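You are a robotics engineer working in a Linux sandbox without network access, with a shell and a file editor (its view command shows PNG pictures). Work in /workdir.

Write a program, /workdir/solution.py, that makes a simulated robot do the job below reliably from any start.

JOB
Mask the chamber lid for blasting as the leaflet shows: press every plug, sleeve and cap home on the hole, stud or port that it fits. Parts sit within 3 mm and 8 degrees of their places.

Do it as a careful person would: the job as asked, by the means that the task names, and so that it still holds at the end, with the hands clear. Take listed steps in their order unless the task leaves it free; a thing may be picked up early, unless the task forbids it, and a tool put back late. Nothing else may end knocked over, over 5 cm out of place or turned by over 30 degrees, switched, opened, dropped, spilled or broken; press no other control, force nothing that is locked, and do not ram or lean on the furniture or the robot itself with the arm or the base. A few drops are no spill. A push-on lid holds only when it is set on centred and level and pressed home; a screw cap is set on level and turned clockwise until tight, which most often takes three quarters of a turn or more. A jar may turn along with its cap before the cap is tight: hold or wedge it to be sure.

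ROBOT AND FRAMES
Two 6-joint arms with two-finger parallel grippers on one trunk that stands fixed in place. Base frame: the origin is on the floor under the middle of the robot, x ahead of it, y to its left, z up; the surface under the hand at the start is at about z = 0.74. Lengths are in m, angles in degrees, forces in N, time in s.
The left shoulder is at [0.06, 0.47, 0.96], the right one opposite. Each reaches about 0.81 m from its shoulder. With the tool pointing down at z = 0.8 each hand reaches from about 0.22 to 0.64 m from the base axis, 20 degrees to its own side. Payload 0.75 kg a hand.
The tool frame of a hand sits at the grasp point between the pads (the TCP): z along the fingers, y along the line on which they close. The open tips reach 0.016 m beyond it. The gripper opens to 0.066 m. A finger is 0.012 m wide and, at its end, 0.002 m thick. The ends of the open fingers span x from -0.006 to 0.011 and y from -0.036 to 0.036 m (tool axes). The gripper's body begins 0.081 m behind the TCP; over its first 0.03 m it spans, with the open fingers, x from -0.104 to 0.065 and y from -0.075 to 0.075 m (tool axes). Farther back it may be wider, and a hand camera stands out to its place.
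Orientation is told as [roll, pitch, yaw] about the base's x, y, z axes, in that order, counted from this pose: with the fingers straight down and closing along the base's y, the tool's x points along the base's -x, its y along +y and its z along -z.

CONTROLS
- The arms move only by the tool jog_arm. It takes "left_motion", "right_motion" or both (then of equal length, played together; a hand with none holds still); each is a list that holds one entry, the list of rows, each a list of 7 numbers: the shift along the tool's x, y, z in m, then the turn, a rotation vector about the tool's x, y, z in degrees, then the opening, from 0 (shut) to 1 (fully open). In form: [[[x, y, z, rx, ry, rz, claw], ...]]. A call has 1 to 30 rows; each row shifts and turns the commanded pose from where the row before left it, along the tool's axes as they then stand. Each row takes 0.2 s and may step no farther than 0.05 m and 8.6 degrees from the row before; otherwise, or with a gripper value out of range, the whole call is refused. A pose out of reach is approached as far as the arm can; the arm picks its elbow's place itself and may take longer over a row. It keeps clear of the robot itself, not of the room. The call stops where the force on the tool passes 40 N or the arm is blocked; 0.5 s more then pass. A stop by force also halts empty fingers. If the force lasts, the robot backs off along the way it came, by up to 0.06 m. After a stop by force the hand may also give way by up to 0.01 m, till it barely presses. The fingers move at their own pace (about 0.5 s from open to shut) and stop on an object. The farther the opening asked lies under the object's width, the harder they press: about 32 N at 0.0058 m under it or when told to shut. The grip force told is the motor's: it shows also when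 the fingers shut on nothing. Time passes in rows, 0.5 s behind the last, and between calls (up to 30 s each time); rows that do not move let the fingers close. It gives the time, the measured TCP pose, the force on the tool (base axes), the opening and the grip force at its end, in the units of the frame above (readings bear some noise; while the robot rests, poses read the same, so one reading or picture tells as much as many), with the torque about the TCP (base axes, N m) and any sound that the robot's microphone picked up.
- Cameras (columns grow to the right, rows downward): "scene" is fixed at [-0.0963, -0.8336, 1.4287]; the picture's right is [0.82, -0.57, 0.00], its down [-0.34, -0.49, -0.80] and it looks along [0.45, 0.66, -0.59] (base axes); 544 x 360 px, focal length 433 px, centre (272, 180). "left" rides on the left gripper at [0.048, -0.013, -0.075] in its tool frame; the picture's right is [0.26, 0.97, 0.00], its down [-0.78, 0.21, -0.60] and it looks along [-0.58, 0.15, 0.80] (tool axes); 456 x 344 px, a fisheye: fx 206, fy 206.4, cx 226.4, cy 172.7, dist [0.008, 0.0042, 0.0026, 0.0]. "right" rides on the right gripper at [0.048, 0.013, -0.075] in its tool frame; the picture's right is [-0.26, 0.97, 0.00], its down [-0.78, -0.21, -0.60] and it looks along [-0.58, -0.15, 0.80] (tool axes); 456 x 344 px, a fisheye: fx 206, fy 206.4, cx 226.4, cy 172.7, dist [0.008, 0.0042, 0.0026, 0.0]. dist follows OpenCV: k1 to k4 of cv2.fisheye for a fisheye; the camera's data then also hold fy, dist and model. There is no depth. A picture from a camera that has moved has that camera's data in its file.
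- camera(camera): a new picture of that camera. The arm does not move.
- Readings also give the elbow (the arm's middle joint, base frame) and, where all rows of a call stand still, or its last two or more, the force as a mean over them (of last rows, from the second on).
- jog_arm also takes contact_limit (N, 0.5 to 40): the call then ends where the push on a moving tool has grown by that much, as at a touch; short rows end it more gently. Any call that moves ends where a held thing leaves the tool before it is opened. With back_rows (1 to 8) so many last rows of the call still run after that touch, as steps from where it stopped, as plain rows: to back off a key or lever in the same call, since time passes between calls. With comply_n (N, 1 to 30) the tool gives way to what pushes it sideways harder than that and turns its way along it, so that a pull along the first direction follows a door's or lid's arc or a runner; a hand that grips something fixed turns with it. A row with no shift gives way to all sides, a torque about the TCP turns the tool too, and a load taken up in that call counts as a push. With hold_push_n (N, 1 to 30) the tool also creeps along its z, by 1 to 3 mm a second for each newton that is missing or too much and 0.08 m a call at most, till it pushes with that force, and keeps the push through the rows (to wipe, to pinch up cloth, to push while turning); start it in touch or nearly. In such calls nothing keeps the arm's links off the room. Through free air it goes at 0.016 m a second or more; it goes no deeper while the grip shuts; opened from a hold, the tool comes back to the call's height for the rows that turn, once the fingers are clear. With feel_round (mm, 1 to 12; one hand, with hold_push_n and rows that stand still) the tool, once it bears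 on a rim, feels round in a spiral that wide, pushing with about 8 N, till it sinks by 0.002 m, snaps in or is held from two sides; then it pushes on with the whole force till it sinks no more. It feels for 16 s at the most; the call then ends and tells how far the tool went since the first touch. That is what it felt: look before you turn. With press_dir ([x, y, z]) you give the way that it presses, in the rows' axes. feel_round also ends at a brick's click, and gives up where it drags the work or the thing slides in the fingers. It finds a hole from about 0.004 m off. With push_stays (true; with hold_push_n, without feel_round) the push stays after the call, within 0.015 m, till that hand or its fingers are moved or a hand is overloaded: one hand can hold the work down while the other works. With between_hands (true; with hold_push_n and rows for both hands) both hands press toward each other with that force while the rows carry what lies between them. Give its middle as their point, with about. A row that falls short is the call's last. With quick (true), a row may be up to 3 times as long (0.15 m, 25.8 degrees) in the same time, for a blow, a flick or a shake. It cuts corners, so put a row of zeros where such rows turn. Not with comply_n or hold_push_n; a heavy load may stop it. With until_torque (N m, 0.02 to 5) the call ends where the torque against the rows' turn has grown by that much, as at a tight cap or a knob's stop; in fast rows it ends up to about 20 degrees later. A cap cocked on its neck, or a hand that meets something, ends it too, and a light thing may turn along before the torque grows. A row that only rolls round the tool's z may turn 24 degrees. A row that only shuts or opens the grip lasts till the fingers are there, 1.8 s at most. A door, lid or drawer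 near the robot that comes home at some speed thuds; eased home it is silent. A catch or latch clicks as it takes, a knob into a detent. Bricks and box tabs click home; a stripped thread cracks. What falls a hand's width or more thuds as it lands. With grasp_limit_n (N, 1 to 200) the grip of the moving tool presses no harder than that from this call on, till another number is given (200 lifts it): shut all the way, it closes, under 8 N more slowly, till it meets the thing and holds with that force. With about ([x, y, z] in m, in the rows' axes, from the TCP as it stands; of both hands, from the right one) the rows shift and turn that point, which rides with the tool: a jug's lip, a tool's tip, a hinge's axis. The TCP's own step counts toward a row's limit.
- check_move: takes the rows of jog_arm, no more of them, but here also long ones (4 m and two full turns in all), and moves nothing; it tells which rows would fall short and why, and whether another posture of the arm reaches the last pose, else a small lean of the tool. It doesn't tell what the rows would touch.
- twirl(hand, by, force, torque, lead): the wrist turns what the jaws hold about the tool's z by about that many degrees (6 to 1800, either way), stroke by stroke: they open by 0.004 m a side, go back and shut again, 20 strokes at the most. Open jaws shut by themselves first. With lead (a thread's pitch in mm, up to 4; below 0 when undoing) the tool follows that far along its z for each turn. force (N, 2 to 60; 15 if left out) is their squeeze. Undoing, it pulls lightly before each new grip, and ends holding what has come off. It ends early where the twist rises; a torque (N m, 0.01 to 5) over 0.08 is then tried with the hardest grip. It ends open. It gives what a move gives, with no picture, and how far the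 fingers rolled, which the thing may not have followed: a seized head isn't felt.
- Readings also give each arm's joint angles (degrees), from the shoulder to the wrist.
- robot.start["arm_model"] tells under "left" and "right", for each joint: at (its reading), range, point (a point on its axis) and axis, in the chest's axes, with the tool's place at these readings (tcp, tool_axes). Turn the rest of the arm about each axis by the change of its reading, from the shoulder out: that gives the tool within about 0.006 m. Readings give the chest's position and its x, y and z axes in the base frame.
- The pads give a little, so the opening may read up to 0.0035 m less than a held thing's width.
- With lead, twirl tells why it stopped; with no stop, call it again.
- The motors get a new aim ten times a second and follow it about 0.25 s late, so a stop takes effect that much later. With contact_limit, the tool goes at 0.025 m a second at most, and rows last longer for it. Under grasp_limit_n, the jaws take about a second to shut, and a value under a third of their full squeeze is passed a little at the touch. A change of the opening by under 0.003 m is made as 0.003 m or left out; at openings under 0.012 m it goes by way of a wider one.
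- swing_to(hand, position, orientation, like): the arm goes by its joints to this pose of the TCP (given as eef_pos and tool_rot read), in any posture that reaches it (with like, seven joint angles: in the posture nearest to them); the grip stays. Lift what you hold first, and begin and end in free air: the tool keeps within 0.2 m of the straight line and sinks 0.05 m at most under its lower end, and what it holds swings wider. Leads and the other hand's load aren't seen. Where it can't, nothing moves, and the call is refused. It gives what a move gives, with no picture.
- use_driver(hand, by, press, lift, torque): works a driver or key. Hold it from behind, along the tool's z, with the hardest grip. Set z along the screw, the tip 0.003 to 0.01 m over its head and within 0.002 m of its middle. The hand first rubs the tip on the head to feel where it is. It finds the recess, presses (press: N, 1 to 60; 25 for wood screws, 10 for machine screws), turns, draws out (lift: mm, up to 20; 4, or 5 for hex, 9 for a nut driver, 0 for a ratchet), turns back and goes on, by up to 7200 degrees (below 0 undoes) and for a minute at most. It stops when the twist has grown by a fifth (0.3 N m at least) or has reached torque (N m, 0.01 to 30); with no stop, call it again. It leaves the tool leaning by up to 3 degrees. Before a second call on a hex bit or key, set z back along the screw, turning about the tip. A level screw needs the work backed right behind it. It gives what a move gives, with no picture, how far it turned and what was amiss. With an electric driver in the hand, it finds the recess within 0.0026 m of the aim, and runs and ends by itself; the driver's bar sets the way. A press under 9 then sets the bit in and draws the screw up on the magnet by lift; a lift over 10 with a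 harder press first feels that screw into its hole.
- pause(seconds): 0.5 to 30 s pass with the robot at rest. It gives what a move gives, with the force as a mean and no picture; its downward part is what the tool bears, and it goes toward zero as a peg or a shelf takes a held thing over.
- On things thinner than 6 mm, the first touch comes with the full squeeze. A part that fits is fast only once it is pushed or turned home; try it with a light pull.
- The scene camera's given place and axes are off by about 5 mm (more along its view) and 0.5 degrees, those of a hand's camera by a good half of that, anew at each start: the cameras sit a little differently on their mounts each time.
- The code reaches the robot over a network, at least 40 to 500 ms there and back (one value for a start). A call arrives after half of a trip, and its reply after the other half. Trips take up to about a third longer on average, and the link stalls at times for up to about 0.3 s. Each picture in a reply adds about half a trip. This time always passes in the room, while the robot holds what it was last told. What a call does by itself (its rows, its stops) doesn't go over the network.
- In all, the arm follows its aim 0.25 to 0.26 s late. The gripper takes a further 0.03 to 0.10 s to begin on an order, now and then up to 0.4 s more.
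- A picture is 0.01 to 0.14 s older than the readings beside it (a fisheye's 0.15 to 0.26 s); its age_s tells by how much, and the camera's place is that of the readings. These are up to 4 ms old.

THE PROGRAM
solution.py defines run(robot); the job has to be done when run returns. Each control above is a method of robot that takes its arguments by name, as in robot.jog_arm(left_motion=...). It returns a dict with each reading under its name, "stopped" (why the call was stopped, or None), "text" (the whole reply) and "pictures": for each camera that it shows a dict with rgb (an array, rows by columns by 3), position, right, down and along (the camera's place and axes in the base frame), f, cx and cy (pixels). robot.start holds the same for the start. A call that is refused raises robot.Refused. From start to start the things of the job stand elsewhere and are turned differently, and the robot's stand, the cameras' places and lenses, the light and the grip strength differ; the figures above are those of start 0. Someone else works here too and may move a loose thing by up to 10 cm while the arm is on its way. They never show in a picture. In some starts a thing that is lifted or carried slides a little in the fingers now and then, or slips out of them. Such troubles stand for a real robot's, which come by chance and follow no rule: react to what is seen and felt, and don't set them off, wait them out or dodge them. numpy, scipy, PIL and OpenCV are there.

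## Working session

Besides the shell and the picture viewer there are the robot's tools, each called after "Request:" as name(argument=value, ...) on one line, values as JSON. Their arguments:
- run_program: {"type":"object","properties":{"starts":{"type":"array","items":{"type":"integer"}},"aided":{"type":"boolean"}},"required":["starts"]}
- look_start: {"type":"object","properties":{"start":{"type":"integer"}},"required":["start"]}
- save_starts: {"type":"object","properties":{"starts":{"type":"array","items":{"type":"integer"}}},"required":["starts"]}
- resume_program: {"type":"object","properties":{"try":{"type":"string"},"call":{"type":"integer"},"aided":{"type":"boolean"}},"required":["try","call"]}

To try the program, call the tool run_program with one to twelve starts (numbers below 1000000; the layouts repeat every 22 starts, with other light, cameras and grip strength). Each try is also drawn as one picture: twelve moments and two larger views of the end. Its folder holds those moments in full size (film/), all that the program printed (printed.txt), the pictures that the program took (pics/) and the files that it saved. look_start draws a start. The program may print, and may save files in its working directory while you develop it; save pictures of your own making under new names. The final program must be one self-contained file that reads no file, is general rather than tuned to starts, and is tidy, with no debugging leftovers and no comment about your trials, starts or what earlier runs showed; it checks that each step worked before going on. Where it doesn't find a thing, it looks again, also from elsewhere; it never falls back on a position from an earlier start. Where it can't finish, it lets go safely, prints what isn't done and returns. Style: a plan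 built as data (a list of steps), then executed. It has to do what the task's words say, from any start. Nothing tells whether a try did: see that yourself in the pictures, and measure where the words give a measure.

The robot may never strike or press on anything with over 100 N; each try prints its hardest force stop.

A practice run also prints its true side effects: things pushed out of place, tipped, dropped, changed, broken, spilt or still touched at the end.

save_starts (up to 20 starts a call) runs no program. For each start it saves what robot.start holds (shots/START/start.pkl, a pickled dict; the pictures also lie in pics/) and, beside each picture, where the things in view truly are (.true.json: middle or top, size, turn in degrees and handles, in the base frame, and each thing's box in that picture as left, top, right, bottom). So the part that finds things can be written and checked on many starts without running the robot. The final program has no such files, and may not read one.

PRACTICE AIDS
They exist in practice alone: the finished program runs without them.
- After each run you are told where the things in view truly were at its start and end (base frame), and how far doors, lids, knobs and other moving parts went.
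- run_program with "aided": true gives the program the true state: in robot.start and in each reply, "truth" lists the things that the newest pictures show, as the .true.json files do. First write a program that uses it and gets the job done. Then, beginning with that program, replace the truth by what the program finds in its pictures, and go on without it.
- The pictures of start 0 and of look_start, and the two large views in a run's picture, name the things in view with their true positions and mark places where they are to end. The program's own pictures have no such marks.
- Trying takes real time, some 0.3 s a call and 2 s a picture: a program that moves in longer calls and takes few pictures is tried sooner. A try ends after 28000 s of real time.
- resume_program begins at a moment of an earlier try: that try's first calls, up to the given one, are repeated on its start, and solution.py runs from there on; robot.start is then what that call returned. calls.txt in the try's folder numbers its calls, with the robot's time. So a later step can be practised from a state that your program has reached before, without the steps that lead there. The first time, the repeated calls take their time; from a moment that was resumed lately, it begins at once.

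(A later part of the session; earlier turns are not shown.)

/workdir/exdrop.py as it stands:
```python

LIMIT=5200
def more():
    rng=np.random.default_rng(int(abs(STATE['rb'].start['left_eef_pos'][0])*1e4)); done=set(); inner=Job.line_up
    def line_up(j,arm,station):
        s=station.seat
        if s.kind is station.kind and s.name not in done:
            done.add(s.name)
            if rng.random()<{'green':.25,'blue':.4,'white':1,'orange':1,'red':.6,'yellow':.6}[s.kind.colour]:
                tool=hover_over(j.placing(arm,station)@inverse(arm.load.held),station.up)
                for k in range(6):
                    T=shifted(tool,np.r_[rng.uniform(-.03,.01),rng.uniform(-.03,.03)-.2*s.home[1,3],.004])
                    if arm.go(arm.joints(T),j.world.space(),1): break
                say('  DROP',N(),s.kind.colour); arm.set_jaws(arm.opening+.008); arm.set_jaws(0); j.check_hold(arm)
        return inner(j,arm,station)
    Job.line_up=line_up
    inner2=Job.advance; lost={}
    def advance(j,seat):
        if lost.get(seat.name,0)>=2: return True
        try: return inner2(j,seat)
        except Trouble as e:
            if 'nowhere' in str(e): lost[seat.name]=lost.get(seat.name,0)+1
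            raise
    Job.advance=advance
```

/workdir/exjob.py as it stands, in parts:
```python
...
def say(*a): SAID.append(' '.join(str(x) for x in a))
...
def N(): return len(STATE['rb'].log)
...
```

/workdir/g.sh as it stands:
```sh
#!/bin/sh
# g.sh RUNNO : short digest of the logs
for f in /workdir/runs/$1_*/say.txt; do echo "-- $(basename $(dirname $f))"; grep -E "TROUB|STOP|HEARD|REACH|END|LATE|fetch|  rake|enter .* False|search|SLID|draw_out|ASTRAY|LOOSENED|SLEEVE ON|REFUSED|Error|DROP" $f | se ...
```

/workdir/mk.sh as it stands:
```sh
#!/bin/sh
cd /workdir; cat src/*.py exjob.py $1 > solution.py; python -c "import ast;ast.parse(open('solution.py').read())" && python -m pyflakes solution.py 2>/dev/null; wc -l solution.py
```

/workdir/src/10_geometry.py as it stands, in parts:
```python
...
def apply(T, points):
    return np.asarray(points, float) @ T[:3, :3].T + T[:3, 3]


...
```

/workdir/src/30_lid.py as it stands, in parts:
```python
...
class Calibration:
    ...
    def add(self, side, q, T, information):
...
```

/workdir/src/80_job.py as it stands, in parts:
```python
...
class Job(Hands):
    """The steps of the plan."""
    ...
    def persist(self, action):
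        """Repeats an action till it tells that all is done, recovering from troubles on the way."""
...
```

Request:
run_program(starts=[243,245,246,247,248,249,250,251])

```text
start 243: the program ran to its end; ended at 1391 s after 659 calls; force stops 0; side effects: none; picture: runs/030_start243/film.png
truly, at the start (base frame, m): small masking plug middle [0.569, 0.335, 0.747], turned -19.0 degrees; small masking plug middle [0.494, 0.287, 0.747], turned -175.0 degrees; small masking plug middle [0.551, 0.238, 0.747], turned -60.0 degrees; small masking plug middle [0.36, 0.112, 0.747], turned 151.0 degrees; large masking plug middle [0.604, -0.236, 0.749], turned -132.0 degrees; large masking plug middle [0.443, -0.042, 0.749], turned -105.0 degrees; large masking plug middle [0.367, -0.063, 0.749], turned -104.0 degrees; stud sleeve middle [0.371, 0.399, 0.747], turned 170.0 degrees; stud sleeve middle [0.391, 0.058, 0.747], turned 62.0 degrees; slot plug middle [0.381, -0.407, 0.749], turned 175.0 degrees; wide port cap middle [0.518, 0.16, 0.747], turned 114.0 degrees; wide port cap middle [0.419, -0.145, 0.747], turned -111.0 degrees; narrow port cap middle [0.359, 0.305, 0.747], turned -90.0 degrees; narrow port cap middle [0.55, -0.293, 0.747], turned -29.0 degrees
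truly, at the end (base frame, m): small masking plug middle [0.491, 0.064, 0.781], turned 164.0 degrees; small masking plug middle [0.599, -0.144, 0.78], turned 153.0 degrees; small masking plug middle [0.491, -0.144, 0.78], turned -99.0 degrees; small masking plug middle [0.599, 0.064, 0.78], turned 90.0 degrees; large masking plug middle [0.497, -0.092, 0.78], turned -179.0 degrees; large masking plug middle [0.497, 0.012, 0.78], turned -163.0 degrees; large masking plug middle [0.497, -0.04, 0.781], turned -171.0 degrees; stud sleeve middle [0.537, 0.016, 0.789], turned 172.0 degrees; stud sleeve middle [0.537, -0.096, 0.789], turned 173.0 degrees; slot plug middle [0.537, -0.04, 0.792], turned 90.0 degrees; wide port cap middle [0.583, -0.076, 0.806], turned 1.0 degrees; wide port cap middle [0.583, -0.004, 0.806], turned -140.0 degrees; narrow port cap middle [0.551, 0.071, 0.811], turned -178.0 degrees; narrow port cap middle [0.551, -0.151, 0.811], turned 70.0 degrees; pole rod middle [0.575, 0.687, 0.782], turned -90.0 degrees
The lid is masked.

start 245: the program ran to its end; ended at 1487 s after 703 calls; force stops 0; side effects: none; picture: runs/030_start245/film.png
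truly, at the start (base frame, m): small masking plug middle [0.465, 0.253, 0.747], turned 44.0 degrees; small masking plug middle [0.324, -0.219, 0.747], turned 146.0 degrees; small masking plug middle [0.535, 0.105, 0.747], turned 166.0 degrees; small masking plug middle [0.363, -0.041, 0.747], turned -170.0 degrees; large masking plug middle [0.296, -0.364, 0.749], turned -162.0 degrees; large masking plug middle [0.322, -0.303, 0.749], turned 43.0 degrees; large masking plug middle [0.266, -0.31, 0.749], turned -36.0 degrees; stud sleeve middle [0.284, 0.089, 0.747], turned -45.0 degrees; stud sleeve middle [0.438, 0.115, 0.747], turned 173.0 degrees; slot plug middle [0.318, -0.112, 0.749], turned 117.0 degrees; wide port cap middle [0.509, 0.193, 0.747], turned -97.0 degrees; wide port cap middle [0.491, -0.433, 0.747], turned 142.0 degrees; narrow port cap middle [0.577, -0.117, 0.747], turned 95.0 degrees; narrow port cap middle [0.374, -0.604, 0.747], turned -159.0 degrees; leaflet middle [0.653, -0.411, 0.873], turned -90.0 degrees
truly, at the end (base frame, m): small masking plug middle [0.499, -0.086, 0.78], turned 88.0 degrees; small masking plug middle [0.391, -0.086, 0.78], turned 96.0 degrees; small masking plug middle [0.391, -0.294, 0.78], turned 120.0 degrees; large masking plug middle [0.397, -0.242, 0.78], turned 164.0 degrees; large masking plug middle [0.397, -0.138, 0.78], turned 160.0 degrees; large masking plug middle [0.397, -0.19, 0.78], turned 135.0 degrees; stud sleeve middle [0.437, -0.246, 0.789], turned 99.0 degrees; stud sleeve middle [0.437, -0.134, 0.789], turned 168.0 degrees; slot plug middle [0.437, -0.19, 0.792], turned 90.0 degrees; wide port cap middle [0.483, -0.226, 0.806], turned -102.0 degrees; wide port cap middle [0.483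, -0.154, 0.806], turned -47.0 degrees; narrow port cap middle [0.451, -0.301, 0.811], turned -34.0 degrees; narrow port cap middle [0.451, -0.079, 0.811], turned -173.0 degrees; pole rod middle [0.475, 0.537, 0.782], turned -90.0 degrees; pole rod middle [0.475, 0.589, 0.782], turned -90.0 degrees; pole rod middle [0.475, 0.641, 0.782], turned -90.0 degrees
The lid is masked.

start 246: the program ran to its end; ended at 1579 s after 764 calls; force stops 0; side effects: none; picture: runs/030_start246/film.png
truly, at the start (base frame, m): small masking plug middle [0.459, 0.431, 0.747], turned -41.0 degrees; small masking plug middle [0.313, 0.258, 0.747], turned -3.0 degrees; small masking plug middle [0.364, 0.134, 0.747], turned 4.0 degrees; small masking plug middle [0.282, 0.345, 0.747], turned -67.0 degrees; large masking plug middle [0.413, 0.344, 0.749], turned -73.0 degrees; large masking plug middle [0.326, 0.089, 0.749], turned 64.0 degrees; large masking plug middle [0.32, -0.086, 0.749], turned -165.0 degrees; stud sleeve middle [0.336, 0.313, 0.747], turned 14.0 degrees; stud sleeve middle [0.469, 0.457, 0.747], turned -46.0 degrees; slot plug middle [0.476, 0.044, 0.749], turned 70.0 degrees; wide port cap middle [0.487, 0.528, 0.747], turned 113.0 degrees; wide port cap middle [0.57, -0.008, 0.747], turned -78.0 degrees; narrow port cap middle [0.624, 0.252, 0.747], turned 70.0 degrees; narrow port cap middle [0.405, 0.233, 0.747], turned -128.0 degrees; leaflet middle [0.714, -0.025, 0.873], turned -90.0 degrees
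truly, at the end (base frame, m): small masking plug middle [0.441, 0.156, 0.78], turned 132.0 degrees; small masking plug middle [0.441, 0.364, 0.78], turned 137.0 degrees; small masking plug middle [0.549, 0.156, 0.78], turned -102.0 degrees; small masking plug middle [0.549, 0.364, 0.78], turned 83.0 degrees; large masking plug middle [0.447, 0.208, 0.78], turned -158.0 degrees; large masking plug middle [0.447, 0.26, 0.781], turned 118.0 degrees; large masking plug middle [0.447, 0.312, 0.78], turned 89.0 degrees; stud sleeve middle [0.487, 0.316, 0.789], turned -176.0 degrees; stud sleeve middle [0.487, 0.204, 0.789], turned 167.0 degrees; slot plug middle [0.487, 0.26, 0.792], turned 90.0 degrees; wide port cap middle [0.533, 0.296, 0.806], turned -34.0 degrees; wide port cap middle [0.533, 0.224, 0.806], turned -89.0 degrees; narrow port cap middle [0.501, 0.149, 0.811], turned 168.0 degrees; narrow port cap middle [0.501, 0.371, 0.811], turned 89.0 degrees
The lid is masked.

start 247: the program ran to its end; ended at 1400 s after 697 calls; force stops 0; side effects: none; picture: runs/030_start247/film.png
truly, at the start (base frame, m): small masking plug middle [0.449, 0.173, 0.747], turned 3.0 degrees; small masking plug middle [0.332, 0.028, 0.747], turned 138.0 degrees; small masking plug middle [0.631, 0.105, 0.747], turned -175.0 degrees; small masking plug middle [0.37, -0.076, 0.747], turned 168.0 degrees; large masking plug middle [0.589, -0.28, 0.749], turned -120.0 degrees; large masking plug middle [0.531, -0.323, 0.749], turned 58.0 degrees; large masking plug middle [0.463, -0.454, 0.749], turned 160.0 degrees; stud sleeve middle [0.534, 0.16, 0.747], turned 134.0 degrees; stud sleeve middle [0.42, 0.281, 0.747], turned 163.0 degrees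; slot plug middle [0.493, -0.317, 0.749], turned 167.0 degrees; wide port cap middle [0.371, -0.158, 0.747], turned 43.0 degrees; wide port cap middle [0.345, -0.301, 0.747], turned 29.0 degrees; narrow port cap middle [0.517, 0.061, 0.747], turned -37.0 degrees; narrow port cap middle [0.342, -0.521, 0.747], turned -5.0 degrees; leaflet middle [0.714, -0.425, 0.873], turned -90.0 degrees
truly, at the end (base frame, m): small masking plug middle [0.441, -0.036, 0.78], turned 172.0 degrees; small masking plug middle [0.441, -0.244, 0.78], turned 100.0 degrees; small masking plug middle [0.549, -0.245, 0.781], turned -95.0 degrees; large masking plug middle [0.447, -0.192, 0.78], turned -89.0 degrees; large masking plug middle [0.447, -0.088, 0.78], turned -103.0 degrees; large masking plug middle [0.446, -0.14, 0.78], turned 179.0 degrees; stud sleeve middle [0.487, -0.196, 0.789], turned 132.0 degrees; stud sleeve middle [0.487, -0.084, 0.789], turned 140.0 degrees; slot plug middle [0.487, -0.14, 0.792], turned 90.0 degrees; wide port cap middle [0.533, -0.104, 0.806], turned -3.0 degrees; wide port cap middle [0.533, -0.176, 0.806], turned -53.0 degrees; narrow port cap middle [0.501, -0.029, 0.811], turned 5.0 degrees; narrow port cap middle [0.501, -0.251, 0.811], turned 164.0 degrees; source plate middle [0.44, 0.735, 0.745], turned -92.0 degrees
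The lid is masked.

start 248: the program ran to its end; ended at 1561 s after 729 calls; force stops 0; side effects: none; picture: runs/030_start248/film.png
truly, at the start (base frame, m): small masking plug middle [0.449, 0.252, 0.747], turned -160.0 degrees; small masking plug middle [0.609, 0.174, 0.747], turned -153.0 degrees; small masking plug middle [0.546, 0.151, 0.747], turned 175.0 degrees; small masking plug middle [0.343, 0.012, 0.747], turned -87.0 degrees; large masking plug middle [0.313, -0.428, 0.749], turned 163.0 degrees; large masking plug middle [0.504, -0.225, 0.749], turned 113.0 degrees; large masking plug middle [0.534, -0.341, 0.749], turned -117.0 degrees; stud sleeve middle [0.595, 0.089, 0.747], turned -92.0 degrees; stud sleeve middle [0.399, 0.362, 0.747], turned -177.0 degrees; slot plug middle [0.538, -0.24, 0.749], turned -63.0 degrees; wide port cap middle [0.599, 0.326, 0.747], turned -98.0 degrees; wide port cap middle [0.464, -0.365, 0.747], turned -79.0 degrees; narrow port cap middle [0.328, 0.25, 0.747], turned -24.0 degrees; narrow port cap middle [0.325, -0.324, 0.747], turned 122.0 degrees
truly, at the end (base frame, m): small masking plug middle [0.549, 0.064, 0.78], turned 114.0 degrees; small masking plug middle [0.441, 0.065, 0.781], turned 77.0 degrees; small masking plug middle [0.441, -0.144, 0.78], turned 164.0 degrees; small masking plug middle [0.549, -0.144, 0.78], turned -93.0 degrees; large masking plug middle [0.447, 0.013, 0.781], turned -170.0 degrees; large masking plug middle [0.447, -0.093, 0.781], turned 100.0 degrees; large masking plug middle [0.447, -0.04, 0.78], turned 168.0 degrees; stud sleeve middle [0.487, -0.096, 0.789], turned 152.0 degrees; stud sleeve middle [0.487, 0.016, 0.789], turned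 167.0 degrees; slot plug middle [0.487, -0.04, 0.792], turned 90.0 degrees; wide port cap middle [0.533, -0.076, 0.806], turned 172.0 degrees; wide port cap middle [0.533, -0.004, 0.806], turned 8.0 degrees; narrow port cap middle [0.501, 0.071, 0.811], turned -59.0 degrees; narrow port cap middle [0.501, -0.151, 0.811], turned -103.0 degrees; pole rod middle [0.525, 0.687, 0.782], turned -90.0 degrees; pole rod middle [0.525, 0.739, 0.782], turned -90.0 degrees
The lid is masked.

start 249: the program ran to its end; ended at 1372 s after 684 calls; force stops 0; side effects: none; picture: runs/030_start249/film.png
truly, at the start (base frame, m): small masking plug middle [0.55, 0.221, 0.747], turned 155.0 degrees; small masking plug middle [0.564, 0.396, 0.747], turned 136.0 degrees; small masking plug middle [0.701, 0.145, 0.747], turned -178.0 degrees; small masking plug middle [0.602, 0.306, 0.747], turned -52.0 degrees; large masking plug middle [0.505, -0.363, 0.749], turned 84.0 degrees; large masking plug middle [0.547, -0.309, 0.749], turned -133.0 degrees; large masking plug middle [0.367, -0.294, 0.749], turned 70.0 degrees; stud sleeve middle [0.354, 0.126, 0.747], turned -87.0 degrees; stud sleeve middle [0.612, 0.356, 0.747], turned -14.0 degrees; slot plug middle [0.382, -0.143, 0.749], turned 105.0 degrees; wide port cap middle [0.404, 0.054, 0.747], turned 154.0 degrees; wide port cap middle [0.566, -0.219, 0.747], turned -145.0 degrees; narrow port cap middle [0.39, 0.418, 0.747], turned 146.0 degrees; narrow port cap middle [0.371, -0.062, 0.747], turned 79.0 degrees
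truly, at the end (base frame, m): small masking plug middle [0.599, -0.094, 0.78], turned -111.0 degrees; small masking plug middle [0.599, 0.115, 0.78], turned 111.0 degrees; small masking plug middle [0.49, -0.094, 0.781], turned 169.0 degrees; small masking plug middle [0.491, 0.114, 0.78], turned -135.0 degrees; large masking plug middle [0.497, 0.062, 0.78], turned -160.0 degrees; large masking plug middle [0.497, -0.042, 0.781], turned -157.0 degrees; large masking plug middle [0.497, 0.01, 0.78], turned -162.0 degrees; wide port cap middle [0.583, 0.046, 0.806], turned 126.0 degrees; wide port cap middle [0.583, -0.026, 0.806], turned 86.0 degrees; narrow port cap middle [0.551, -0.101, 0.811], turned -88.0 degrees; narrow port cap middle [0.551, 0.121, 0.811], turned 162.0 degrees
The lid is masked.

start 250: the program ran to its end; ended at 1293 s after 640 calls; force stops 0; side effects: none; picture: runs/030_start250/film.png
truly, at the start (base frame, m): small masking plug middle [0.459, 0.415, 0.747], turned -52.0 degrees; small masking plug middle [0.355, -0.062, 0.747], turned -167.0 degrees; small masking plug middle [0.592, 0.051, 0.747], turned -58.0 degrees; small masking plug middle [0.612, 0.205, 0.747], turned 62.0 degrees; large masking plug middle [0.453, -0.285, 0.749], turned 150.0 degrees; large masking plug middle [0.304, -0.061, 0.749], turned -25.0 degrees; large masking plug middle [0.506, -0.218, 0.749], turned 146.0 degrees; stud sleeve middle [0.542, 0.134, 0.747], turned 19.0 degrees; stud sleeve middle [0.338, 0.18, 0.747], turned -76.0 degrees; slot plug middle [0.434, -0.197, 0.751], turned 138.0 degrees; wide port cap middle [0.455, 0.173, 0.747], turned 14.0 degrees; wide port cap middle [0.358, -0.137, 0.747],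 turned -89.0 degrees; narrow port cap middle [0.35, 0.016, 0.747], turned 132.0 degrees; narrow port cap middle [0.341, -0.302, 0.747], turned 167.0 degrees; leaflet middle [0.667, -0.253, 0.873], turned -90.0 degrees
truly, at the end (base frame, m): small masking plug middle [0.549, 0.064, 0.78], turned 104.0 degrees; small masking plug middle [0.549, -0.144, 0.78], turned -161.0 degrees; small masking plug middle [0.441, 0.064, 0.781], turned 127.0 degrees; small masking plug middle [0.441, -0.144, 0.781], turned 111.0 degrees; large masking plug middle [0.447, -0.04, 0.78], turned 179.0 degrees; large masking plug middle [0.447, 0.012, 0.78], turned -162.0 degrees; large masking plug middle [0.447, -0.091, 0.781], turned 151.0 degrees; stud sleeve middle [0.487, -0.096, 0.789], turned 137.0 degrees; stud sleeve middle [0.487, 0.016, 0.789], turned 156.0 degrees; slot plug middle [0.487, -0.04, 0.792], turned 90.0 degrees; wide port cap middle [0.533, -0.004, 0.806], turned 57.0 degrees; wide port cap middle [0.533, -0.076, 0.806], turned -51.0 degrees; narrow port cap middle [0.501, 0.071, 0.811], turned -119.0 degrees; narrow port cap middle [0.501, -0.151, 0.811], turned -68.0 degrees; pole rod middle [0.525, 0.739, 0.782], turned -90.0 degrees
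The lid is masked.

start 251: the program ran to its end; ended at 1783 s after 765 calls; force stops 0; side effects: none; picture: runs/030_start251/film.png
truly, at the start (base frame, m): small masking plug middle [0.507, 0.429, 0.747], turned -159.0 degrees; small masking plug middle [0.272, 0.189, 0.747], turned 145.0 degrees; small masking plug middle [0.269, 0.401, 0.747], turned 172.0 degrees; small masking plug middle [0.521, 0.262, 0.747], turned 125.0 degrees; large masking plug middle [0.456, -0.214, 0.749], turned 1.0 degrees; large masking plug middle [0.319, -0.024, 0.749], turned 143.0 degrees; large masking plug middle [0.384, -0.336, 0.749], turned 7.0 degrees; stud sleeve middle [0.286, 0.336, 0.747], turned 5.0 degrees; stud sleeve middle [0.358, 0.136, 0.747], turned 4.0 degrees; slot plug middle [0.455, -0.288, 0.749], turned 8.0 degrees; wide port cap middle [0.29, 0.084, 0.747], turned 64.0 degrees; wide port cap middle [0.57, 0.045, 0.747], turned -117.0 degrees; narrow port cap middle [0.629, 0.258, 0.747], turned -162.0 degrees; narrow port cap middle [0.303, -0.202, 0.747], turned -47.0 degrees
truly, at the end (base frame, m): small masking plug middle [0.499, 0.115, 0.781], turned 100.0 degrees; small masking plug middle [0.391, 0.114, 0.781], turned 78.0 degrees; small masking plug middle [0.391, -0.094, 0.78], turned 161.0 degrees; small masking plug middle [0.499, -0.094, 0.78], turned 94.0 degrees; large masking plug middle [0.397, -0.042, 0.78], turned -169.0 degrees; large masking plug middle [0.397, 0.011, 0.781], turned -177.0 degrees; large masking plug middle [0.397, 0.062, 0.781], turned -146.0 degrees; stud sleeve middle [0.437, 0.066, 0.789], turned -167.0 degrees; stud sleeve middle [0.437, -0.046, 0.789], turned 171.0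 degrees; slot plug middle [0.437, 0.01, 0.792], turned 90.0 degrees; wide port cap middle [0.483, 0.046, 0.806], turned 111.0 degrees; wide port cap middle [0.483, -0.026, 0.806], turned 5.0 degrees; narrow port cap middle [0.451, 0.121, 0.811], turned -56.0 degrees; narrow port cap middle [0.451, -0.101, 0.811], turned 69.0 degrees; filament middle [0.39, 0.699, 0.756], turned -90.0 degrees; pole rod middle [0.475, 0.737, 0.782], turned -90.0 degrees
The lid is masked.
```

```bash
cd /workdir; cp -r src tmp/src_030; ./g.sh 030
```

```text
-- 030_start243
END 659 t 1391.3 cpu 69 MB 347 unfilled [];

-- 030_start245
 STOPPED 164 line_up; ! 165 line_up the hand did not get there; fetch 663 yellow [132.7, 72.1];END 703 t 1487.0 cpu 88 MB 414 unfilled [];

-- 030_start246
 ! 401 check_ends a sleeve is not as it was seen; fetch 570 red [76.2, -267.8]; fetch 660 yellow [126.7, -6.7]; fetch 683 yellow [-172.1, -257.7]; fetch 701 yellow [-171.9, -259.0];END 764 t 1578.8 cpu 116 MB 571 unfilled [];

-- 030_start247
END 697 t 1399.6 cpu 73 MB 457 unfilled [];

-- 030_start248
 enter 209 False [-0.2, 1.0, 18.0] tilt 1 F [0, 0, -2]; ! 411 take a sleeve is not as it was seen; fetch 418 white [157.5, 76.3]; enter 477 False [-3.3, -1.9, 28.9] tilt 1 F [5, -6, -3]; fetch 616 red [105.3, 366.8];END 729 t 1561.2 cpu 80 MB 530 unfilled [];

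-- 030_start249
 fetch 192 green [157.1, 136.0];END 684 t 1371.9 cpu 81 MB 556 unfilled [];

-- 030_start250
 fetch 61 green [96.5, 92.2];END 640 t 1293.3 cpu 93 MB 341 unfilled [];

-- 030_start251
 fetch 52 red [125.6, 34.2]; enter 444 False [-2.6, 1.2, 27.8] tilt 1 F [0, -5, -3]; enter 463 False [-1.4, 0.3, 27.2] tilt 1 F [1, -2, -2]; enter 482 False [-1.5, 0.6, 27.2] tilt 1 F [1, -4, -3]; ! 485 insert the sleeve does not go in at the left stud;END 765 t 1782.8 cpu 91 MB 458 unfilled [];
```

View /workdir/runs/030_start249/film.png

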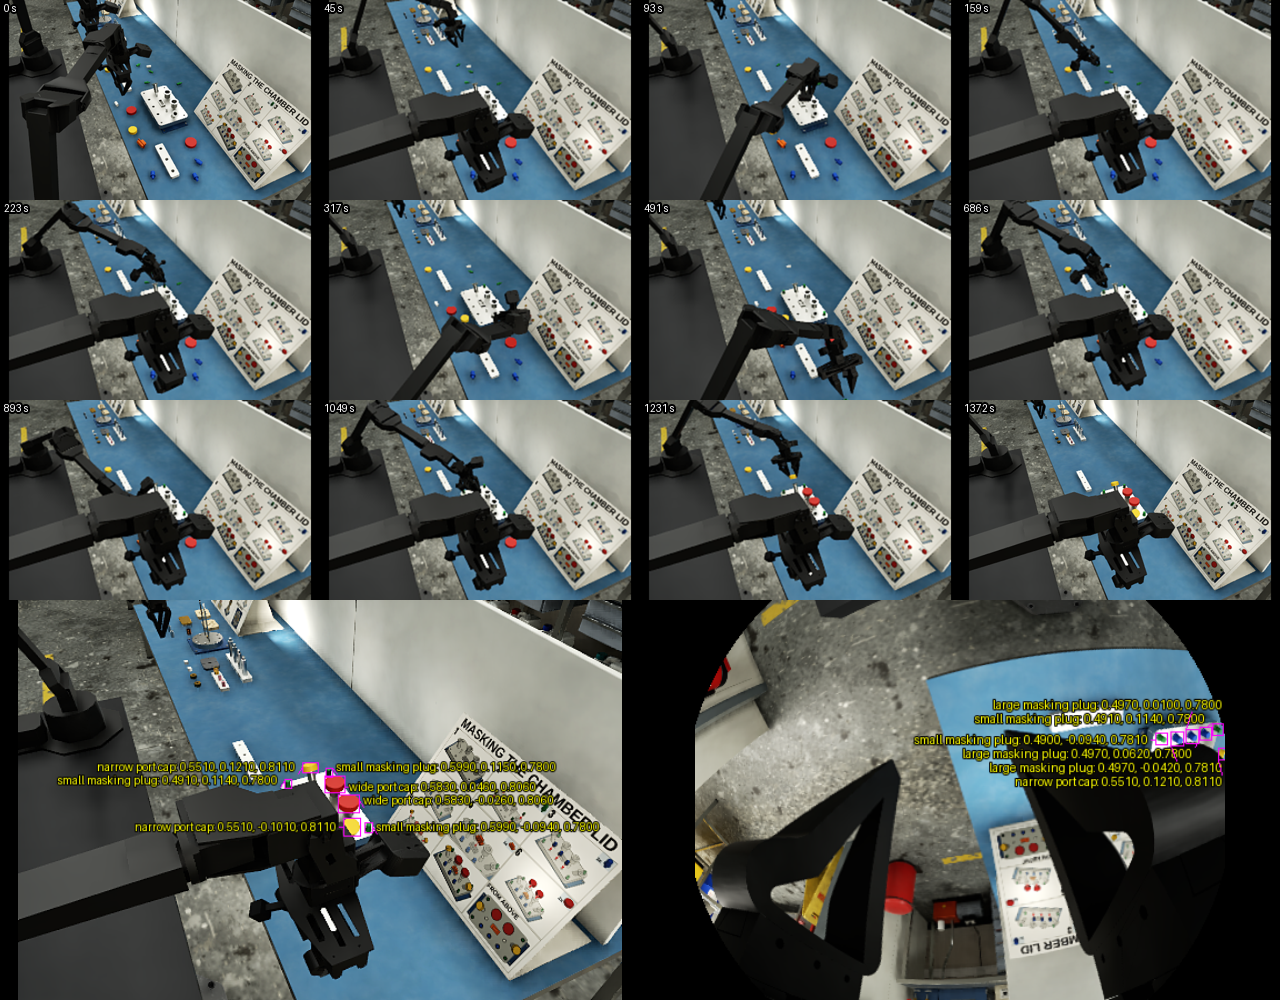

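```bash
cd /workdir && grep -B6 -A8 "STOPPED" runs/030_start245/say.txt | cut -c1-220; awk '/== left stud/{f=1} /== right stud/{f=0} f' runs/030_start251/say.txt | grep -v "  now" | cut -c1-110
```

```text
== front left corner hole 147 t 349.1
 route 147 [89.9, 295.6] 5.1 ['l b-60 l35 w22>seat'] 1s
  refit 151 0.93 [1.9, -0.4, -2.5] 2
  refit 153 0.78 [-0.3, -0.2, -0.0] -1
  took 162 10.5
  held 163 0.95 tip [3.8, -0.1, -5.1] turn [0.2, 1.1, -0.4]
   STOPPED 164 line_up stopped in row 18 (left hand): the held thing left the tool; the commanded pose is now the measured one
  !! TROUBLE 165 line_up the hand did not get there
  recover 165
  review 165
   now [2, 3, 2, 1, 2, 2]
 route 168 [46.0, 185.9] 5.0 ['r b-55 l40 w22>seat'] 1s
  refit 172 0.97 [0.6, 0.8, 0.1] 0
  refit 176 0.96 [-0.1, -0.1, 0.1] 0
  took 179 10.5
== left stud 406 t 934.7
  check_ends 406
  refit 409 0.8 [-3.7, 2.1, -0.1] 1
  bore 409 0.66
  check_ends 409
  refit 411 1.0 [-2.3, 0.5, -0.1] 0
  bore 411 0.0
  refit 413 0.78 [1.9, -0.5, 0.0] 0
  bore 413 0.01
  refit 415 1.0 [-1.8, 0.5, -0.1] 0
  bore 415 0.4
 route 415 [-88.5, 126.5] 5.2 ['l b-60 l30 w24>seat'] 1s
  refit 418 0.99 [2.5, -0.5, -2.1] -1
  refit 420 0.97 [0.2, -0.1, -0.9] 0
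  took 425 12.9
  held 426 0.91 tip [0.9, -0.0, -1.2] turn [0.4, 3.5, -0.8]
  held 428 0.87 tip [1.1, 0.0, -1.5] turn [0.2, 4.2, -0.3]
  lined 437 [-0.1, 0.6, 23.4] tilt 0 F [0, 1, -1] lean 64 lid [-0.1, 0.1, -0.1]
    bear 439 6 0.0 [-0.3, -1.3, 21.1] tilt 0 F [-1, 0, 7]
    bear 440 5 1.5 [-1.4, 0.3, 20.9] tilt 0 F [-2, 1, 7]
    bear 441 6 2.5 [-1.4, 0.5, 20.9] tilt 0 F [-3, 4, 9]
    bear 442 11 1.2 [-1.5, 0.5, 21.0] tilt 1 F [-1, 2, 12]
    bear 443 6 3.5 [-2.6, 0.1, 20.8] tilt 1 F [-3, 2, 10]
  enter 444 False [-2.6, 1.2, 27.8] tilt 1 F [0, -5, -3]
  held 447 0.86 tip [-0.2, 0.2, 0.2] turn [0.1, -0.6, -0.1]
  lined 456 [0.4, -0.1, 25.9] tilt 0 F [0, 0, 1] lean 63 lid [-0.1, 0.1, 0.0]
    bear 458 6 0.0 [0.7, -0.4, 21.1] tilt 0 F [-2, 1, 6]
    bear 459 5 1.5 [0.0, 0.4, 20.9] tilt 0 F [0, 0, 6]
    bear 460 6 2.5 [-0.2, 0.5, 20.8] tilt 0 F [-1, 1, 7]
    bear 461 11 1.2 [-0.1, 0.4, 20.8] tilt 1 F [-2, 1, 13]
    bear 462 6 3.5 [-1.0, 0.7, 20.9] tilt 1 F [-2, 2, 8]
  enter 463 False [-1.4, 0.3, 27.2] tilt 1 F [1, -2, -2]
  held 466 0.89 tip [-0.2, -0.0, 0.2] turn [0.2, -1.1, -0.4]
  lined 475 [0.6, -0.3, 25.2] tilt 1 F [1, -1, 0] lean 62 lid [-0.0, 0.1, -0.1]
    bear 477 6 0.0 [0.7, -0.5, 21.2] tilt 0 F [-1, 2, 5]
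    bear 478 5 1.5 [-0.5, 0.3, 21.2] tilt 1 F [0, 0, 6]
    bear 479 6 2.5 [-0.8, 0.4, 21.1] tilt 1 F [-1, 4, 8]
    bear 480 11 1.2 [-0.7, 0.4, 21.2] tilt 1 F [0, 1, 12]
    bear 481 6 3.5 [-1.6, 0.3, 21.2] tilt 1 F [-2, 2, 7]
  enter 482 False [-1.5, 0.6, 27.2] tilt 1 F [1, -4, -3]
  held 485 0.87 tip [-0.1, -0.0, 0.1] turn [0.0, -0.3, -0.0]
  !! TROUBLE 485 insert the sleeve does not go in at the left stud
  recover 485
  put_aside 485
  put_down 485
  review 491
  check_ends 493
  refit 496 1.0 [0.5, 2.1, -0.1] 0
  bore 496 0.46
 route 496 [-160.4, 326.0] 7.4 ['l b-90 l0 w24>bench', 'l b-55 l34 w24>seat'] 2s
  refit 500 1.0 [0.7, -0.1, 0.0] 0
  refit 502 0.99 [-0.1, -0.1, 0.0] 0
  took 505 12.9
  held 506 0.88 tip [-0.2, 0.1, -0.6] turn [0.0, -0.9, -0.1]
  put_down 506
 route 512 [-9.9, 228.7] 3.9 ['l b-55 l35 w24>seat'] 1s
  refit 514 0.97 [-0.3, 2.4, -0.4] 0
  refit 516 0.92 [-0.1, -0.0, -0.3] 0
  took 519 12.9
  held 520 0.73 tip [0.4, 0.2, 0.4] turn [0.0, 3.7, -0.0]
  held 522 0.94 tip [0.1, 0.1, -0.0] turn [-0.0, -0.2, 0.1]
  lined 530 [-0.4, -0.4, 25.4] tilt 0 F [0, -1, -1] lean 54 lid [-0.2, 0.1, -0.2]
  enter 532 True [1.2, -0.5, 1.9] tilt 0 F [0, 3, 2]
    bear 533 9 0.0 [1.2, -0.2, 1.7] tilt 0 F [-1, 2, 9]
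    bear 534 13 0.0 [1.2, 0.1, 0.5] tilt 0 F [0, -2, 12]
  press 534 SNAP [1.2, 0.1, 0.5] tilt 0 F [0, -2, 12]
```

```bash
cd /workdir && cat >> exdrop.py <<'E'
    inner3=Job.mask
    def mask(j,name):
        inner3(j,name)
        if name=='right slanted port' and 'fake' not in done:
            done.add('fake'); say('  FAKE POP',N()); j.arms['left'].pops.append(apply(j.world.lid,np.r_[rng.uniform(-.04,.04),rng.uniform(-.1,.1),.03])); j.persist(j.press_loosened)
    Job.mask=mask
E
./mk.sh exdrop.py
```

```text
2549 solution.py
```

Request:
run_program(starts=[254,255,257,258,259,263])

```text
start 254: the program ran to its end; ended at 4355 s after 2048 calls; force stops 115, the hardest at 65 N; side effects: none; picture: runs/031_start254/film.png
truly, at the start (base frame, m): small masking plug middle [0.587, 0.184, 0.747], turned -22.0 degrees; small masking plug middle [0.397, 0.033, 0.747], turned -56.0 degrees; small masking plug middle [0.26, 0.247, 0.747], turned 136.0 degrees; small masking plug middle [0.615, -0.139, 0.747], turned -120.0 degrees; large masking plug middle [0.346, -0.205, 0.749], turned -123.0 degrees; large masking plug middle [0.287, -0.441, 0.749], turned 22.0 degrees; large masking plug middle [0.477, -0.51, 0.749], turned 13.0 degrees; stud sleeve middle [0.268, -0.055, 0.747], turned 117.0 degrees; stud sleeve middle [0.561, -0.151, 0.747], turned -114.0 degrees; slot plug middle [0.434, -0.341, 0.749], turned 170.0 degrees; wide port cap middle [0.282, -0.128, 0.747], turned -42.0 degrees; wide port cap middle [0.294, -0.286, 0.747], turned -153.0 degrees; narrow port cap middle [0.274, 0.085, 0.747], turned 114.0 degrees; narrow port cap middle [0.482, -0.449, 0.747], turned -132.0 degrees; leaflet middle [0.664,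 -0.425, 0.873], turned -90.0 degrees
truly, at the end (base frame, m): small masking plug middle [0.391, -0.036, 0.78], turned 91.0 degrees; small masking plug middle [0.499, -0.244, 0.78], turned -114.0 degrees; small masking plug middle [0.499, -0.037, 0.78], turned 88.0 degrees; small masking plug middle [0.391, -0.244, 0.78], turned -81.0 degrees; large masking plug middle [0.397, -0.089, 0.782], turned -178.0 degrees; large masking plug middle [0.397, -0.14, 0.78], turned 138.0 degrees; large masking plug middle [0.399, -0.191, 0.785], turned 79.0 degrees; stud sleeve middle [0.437, -0.084, 0.789], turned -4.0 degrees; stud sleeve middle [0.437, -0.196, 0.789], turned 0.0 degrees; slot plug middle [0.437, -0.14, 0.792], turned 90.0 degrees; wide port cap middle [0.483, -0.104, 0.806], turned -155.0 degrees; wide port cap middle [0.483, -0.176, 0.806], turned 173.0 degrees; narrow port cap middle [0.451, -0.251, 0.811], turned -98.0 degrees; narrow port cap middle [0.451, -0.029, 0.811], turned -138.0 degrees; leaflet middle [0.664, -0.425, 0.873], turned -90.0 degrees; pole rod middle [0.475, 0.743, 0.782], turned -90.0 degrees
The lid is masked.

start 255: the program ran to its end; ended at 4999 s after 2301 calls; force stops 1, the hardest at 43 N; side effects: none; picture: runs/031_start255/film.png
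truly, at the start (base frame, m): small masking plug middle [0.363, 0.265, 0.747], turned 151.0 degrees; small masking plug middle [0.291, 0.032, 0.747], turned -160.0 degrees; small masking plug middle [0.567, 0.306, 0.747], turned 122.0 degrees; small masking plug middle [0.491, 0.134, 0.747], turned 106.0 degrees; large masking plug middle [0.464, -0.133, 0.749], turned -45.0 degrees; large masking plug middle [0.405, -0.153, 0.749], turned -1.0 degrees; large masking plug middle [0.307, -0.085, 0.749], turned -10.0 degrees; stud sleeve middle [0.248, 0.091, 0.747], turned 147.0 degrees; stud sleeve middle [0.324, 0.456, 0.747], turned -119.0 degrees; slot plug middle [0.383, -0.198, 0.749], turned 1.0 degrees; wide port cap middle [0.258, 0.152, 0.747], turned 150.0 degrees; wide port cap middle [0.236, -0.023, 0.747], turned -116.0 degrees; narrow port cap middle [0.478, 0.294, 0.747], turned -53.0 degrees; narrow port cap middle [0.423, -0.264, 0.747], turned -106.0 degrees; leaflet middle [0.61, -0.206, 0.873], turned -90.0 degrees
truly, at the end (base frame, m): small masking plug middle [0.449, -0.044, 0.78], turned -74.0 degrees; small masking plug middle [0.341, -0.044, 0.78], turned -100.0 degrees; large masking plug middle [0.347, 0.06, 0.78], turned -90.0 degrees; large masking plug middle [0.346, 0.008, 0.781], turned -79.0 degrees; stud sleeve middle [0.387, 0.004, 0.789], turned -55.0 degrees; slot plug middle [0.387, 0.06, 0.792], turned -90.0 degrees; wide port cap middle [0.433, 0.096, 0.806], turned -119.0 degrees; wide port cap middle [0.433, 0.024, 0.806], turned -37.0 degrees; narrow port cap middle [0.401, -0.051, 0.811], turned -180.0 degrees
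The lid is masked.

start 257: the program ran to its end; ended at 4883 s after 2211 calls; force stops 1, the hardest at 40 N; side effects: none; picture: runs/031_start257/film.png
truly, at the start (base frame, m): small masking plug middle [0.286, 0.459, 0.747], turned 55.0 degrees; small masking plug middle [0.578, 0.389, 0.747], turned 151.0 degrees; small masking plug middle [0.47, 0.198, 0.747], turned -38.0 degrees; small masking plug middle [0.291, 0.046, 0.747], turned 105.0 degrees; large masking plug middle [0.59, 0.042, 0.749], turned 4.0 degrees; large masking plug middle [0.314, -0.142, 0.749], turned -57.0 degrees; large masking plug middle [0.287, -0.071, 0.749], turned -161.0 degrees; stud sleeve middle [0.256, 0.348, 0.747], turned -105.0 degrees; stud sleeve middle [0.286, 0.26, 0.747], turned 151.0 degrees; slot plug middle [0.307, -0.338, 0.75], turned 80.0 degrees; wide port cap middle [0.417, 0.281, 0.747], turned 163.0 degrees; wide port cap middle [0.421, -0.407, 0.747], turned 100.0 degrees; narrow port cap middle [0.667, 0.196, 0.747], turned -27.0 degrees; narrow port cap middle [0.472, -0.207, 0.747], turned -121.0 degrees
truly, at the end (base frame, m): small masking plug middle [0.391, 0.114, 0.78], turned 25.0 degrees; small masking plug middle [0.499, -0.094, 0.78], turned 162.0 degrees; small masking plug middle [0.39, -0.094, 0.78], turned -27.0 degrees; small masking plug middle [0.499, 0.114, 0.78], turned 79.0 degrees; large masking plug middle [0.397, -0.042, 0.78], turned 146.0 degrees; large masking plug middle [0.397, 0.009, 0.781], turned 130.0 degrees; large masking plug middle [0.397, 0.063, 0.78], turned 89.0 degrees; stud sleeve middle [0.256, 0.348, 0.747], turned -105.0 degrees; stud sleeve middle [0.298, 0.095, 0.753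], turned 117.0 degrees; slot plug middle [0.437, 0.01, 0.792], turned 90.0 degrees; wide port cap middle [0.483, -0.026, 0.806], turned -89.0 degrees; wide port cap middle [0.483, 0.046, 0.806], turned -172.0 degrees; narrow port cap middle [0.451, -0.101, 0.811], turned 31.0 degrees; narrow port cap middle [0.451, 0.121, 0.811], turned 174.0 degrees; pole rod middle [0.475, 0.737, 0.782], turned -90.0 degrees; leaflet middle [0.65, -0.291, 0.873], turned -89.0 degrees
Not masked: left stud, right stud

start 258: the program ran to its end; ended at 4985 s after 2267 calls; force stops 3, the hardest at 47 N; side effects: none; picture: runs/031_start258/film.png
truly, at the start (base frame, m): small masking plug middle [0.354, 0.177, 0.747], turned -31.0 degrees; small masking plug middle [0.536, -0.039, 0.747], turned -150.0 degrees; small masking plug middle [0.373, -0.119, 0.747], turned 171.0 degrees; small masking plug middle [0.292, -0.098, 0.747], turned 158.0 degrees; large masking plug middle [0.308, -0.507, 0.749], turned -151.0 degrees; large masking plug middle [0.452, -0.675, 0.749], turned -112.0 degrees; large masking plug middle [0.364, -0.403, 0.749], turned 95.0 degrees; stud sleeve middle [0.621, -0.287, 0.747], turned -66.0 degrees; stud sleeve middle [0.329, -0.014, 0.747], turned -123.0 degrees; slot plug middle [0.326, -0.317, 0.749], turned 63.0 degrees; wide port cap middle [0.36, -0.242, 0.747], turned 57.0 degrees; wide port cap middle [0.468, -0.54, 0.747], turned -166.0 degrees; narrow port cap middle [0.632, -0.205, 0.747], turned -102.0 degrees; narrow port cap middle [0.55, -0.428, 0.747], turned 141.0 degrees; leaflet middle [0.703, -0.542, 0.873], turned -91.0 degrees
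truly, at the end (base frame, m): small masking plug middle [0.549, -0.344, 0.78], turned -102.0 degrees; small masking plug middle [0.441, -0.136, 0.78], turned 156.0 degrees; small masking plug middle [0.549, -0.136, 0.78], turned -58.0 degrees; small masking plug middle [0.441, -0.344, 0.781], turned 160.0 degrees; large masking plug middle [0.447, -0.292, 0.78], turned 47.0 degrees; large masking plug middle [0.447, -0.188, 0.78], turned 169.0 degrees; large masking plug middle [0.447, -0.24, 0.781], turned -4.0 degrees; stud sleeve middle [0.621, -0.287, 0.747], turned -66.0 degrees; stud sleeve middle [0.344, -0.142, 0.753], turned 53.0 degrees; slot plug middle [0.487, -0.24, 0.792], turned -90.0 degrees; wide port cap middle [0.533, -0.204, 0.806], turned 122.0 degrees; wide port cap middle [0.533, -0.276, 0.806], turned -16.0 degrees; narrow port cap middle [0.501, -0.129, 0.811], turned -95.0 degrees; narrow port cap middle [0.501, -0.351, 0.811], turned -139.0 degrees; pole rod middle [0.525, 0.487, 0.782], turned -90.0 degrees; pole rod middle [0.525, 0.539, 0.782], turned -90.0 degrees
Not masked: left stud, right stud

start 259: the program ran to its end; ended at 5202 s after 2691 calls; force stops 161, the hardest at 55 N; side effects: none; picture: runs/031_start259/film.png
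truly, at the start (base frame, m): small masking plug middle [0.425, 0.285, 0.747], turned 112.0 degrees; small masking plug middle [0.368, 0.303, 0.747], turned 97.0 degrees; small masking plug middle [0.341, 0.036, 0.747], turned 121.0 degrees; small masking plug middle [0.308, 0.215, 0.747], turned 132.0 degrees; large masking plug middle [0.281, -0.213, 0.749], turned -23.0 degrees; large masking plug middle [0.509, -0.355, 0.749], turned -11.0 degrees; large masking plug middle [0.402, -0.383, 0.749], turned 22.0 degrees; stud sleeve middle [0.558, 0.202, 0.747], turned 110.0 degrees; stud sleeve middle [0.298, -0.129, 0.747], turned -174.0 degrees; slot plug middle [0.309, -0.035, 0.749], turned -37.0 degrees; wide port cap middle [0.505, 0.117, 0.747], turned -5.0 degrees; wide port cap middle [0.289, -0.477, 0.747], turned 120.0 degrees; narrow port cap middle [0.401, 0.136, 0.747], turned 70.0 degrees; narrow port cap middle [0.436, -0.295, 0.747], turned -92.0 degrees; leaflet middle [0.66, -0.334, 0.873], turned -90.0 degrees
truly, at the end (base frame, m): small masking plug middle [0.428, 0.219, 0.747], turned -103.0 degrees; small masking plug middle [0.391, -0.194, 0.78], turned -11.0 degrees; small masking plug middle [0.391, 0.014, 0.78], turned 56.0 degrees; small masking plug middle [0.308, 0.215, 0.747], turned 132.0 degrees; large masking plug middle [0.397, -0.038, 0.781], turned 145.0 degrees; large masking plug middle [0.396, -0.142, 0.781], turned 169.0 degrees; large masking plug middle [0.397, -0.09, 0.78], turned 150.0 degrees; stud sleeve middle [0.295, -0.139, 0.753], turned -24.0 degrees; stud sleeve middle [0.437, -0.034, 0.789], turned 169.0 degrees; slot plug middle [0.309, -0.035, 0.749], turned -37.0 degrees; wide port cap middle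 [0.505, 0.117, 0.747], turned -5.0 degrees; wide port cap middle [0.289, -0.477, 0.747], turned 120.0 degrees; narrow port cap middle [0.401, 0.136, 0.747], turned 70.0 degrees; narrow port cap middle [0.436, -0.295, 0.747], turned -92.0 degrees; pole rod middle [0.475, 0.637, 0.782], turned -90.0 degrees; pole rod middle [0.475, 0.689, 0.782], turned -90.0 degrees

start 263: the program ran to its end; ended at 3683 s after 1704 calls; force stops 3, the hardest at 50 N; side effects: mk small2 on the floor; picture: runs/031_start263/film.png
truly, at the start (base frame, m): small masking plug middle [0.531, 0.076, 0.747], turned -41.0 degrees; small masking plug middle [0.401, 0.022, 0.747], turned -142.0 degrees; small masking plug middle [0.551, 0.16, 0.747], turned 106.0 degrees; small masking plug middle [0.47, 0.157, 0.747], turned 30.0 degrees; large masking plug middle [0.325, -0.128, 0.749], turned 58.0 degrees; large masking plug middle [0.411, -0.393, 0.749], turned -129.0 degrees; large masking plug middle [0.458, -0.48, 0.749], turned 128.0 degrees; stud sleeve middle [0.577, -0.105, 0.747], turned 29.0 degrees; stud sleeve middle [0.268, 0.201, 0.747], turned 24.0 degrees; slot plug middle [0.286, -0.51, 0.749], turned -16.0 degrees; wide port cap middle [0.476, 0.304, 0.747], turned -102.0 degrees; wide port cap middle [0.4, -0.334, 0.747], turned -176.0 degrees; narrow port cap middle [0.283, 0.13, 0.747], turned -155.0 degrees; narrow port cap middle [0.29, -0.231, 0.747], turned -110.0 degrees; leaflet middle [0.668, -0.393, 0.873], turned -90.0 degrees
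truly, at the end (base frame, m): small masking plug middle [0.391, -0.244, 0.781], turned 124.0 degrees; small masking plug middle [0.499, -0.244, 0.78], turned 81.0 degrees; small masking plug middle [0.499, -0.036, 0.78], turned -139.0 degrees; large masking plug middle [0.397, -0.088, 0.78], turned -171.0 degrees; large masking plug middle [0.397, -0.14, 0.78], turned 137.0 degrees; large masking plug middle [0.276, -0.022, 0.755], turned 63.0 degrees; stud sleeve middle [0.437, -0.084, 0.789], turned 179.0 degrees; stud sleeve middle [0.437, -0.196, 0.789], turned -131.0 degrees; slot plug middle [0.437, -0.14, 0.792], turned -90.0 degrees; wide port cap middle [0.483, -0.176, 0.806], turned 28.0 degrees; wide port cap middle [0.483, -0.104, 0.806], turned -73.0 degrees; narrow port cap middle [0.451, -0.251, 0.811], turned 109.0 degrees; narrow port cap middle [0.451, -0.029, 0.811], turned 148.0 degrees; pole rod middle [0.475, 0.587, 0.782], turned -90.0 degrees; pole rod middle [0.475, 0.639, 0.782], turned -90.0 degrees; pole rod middle [0.475, 0.691, 0.782], turned -90.0 degrees
Not masked: front left corner hole, right front hole
```

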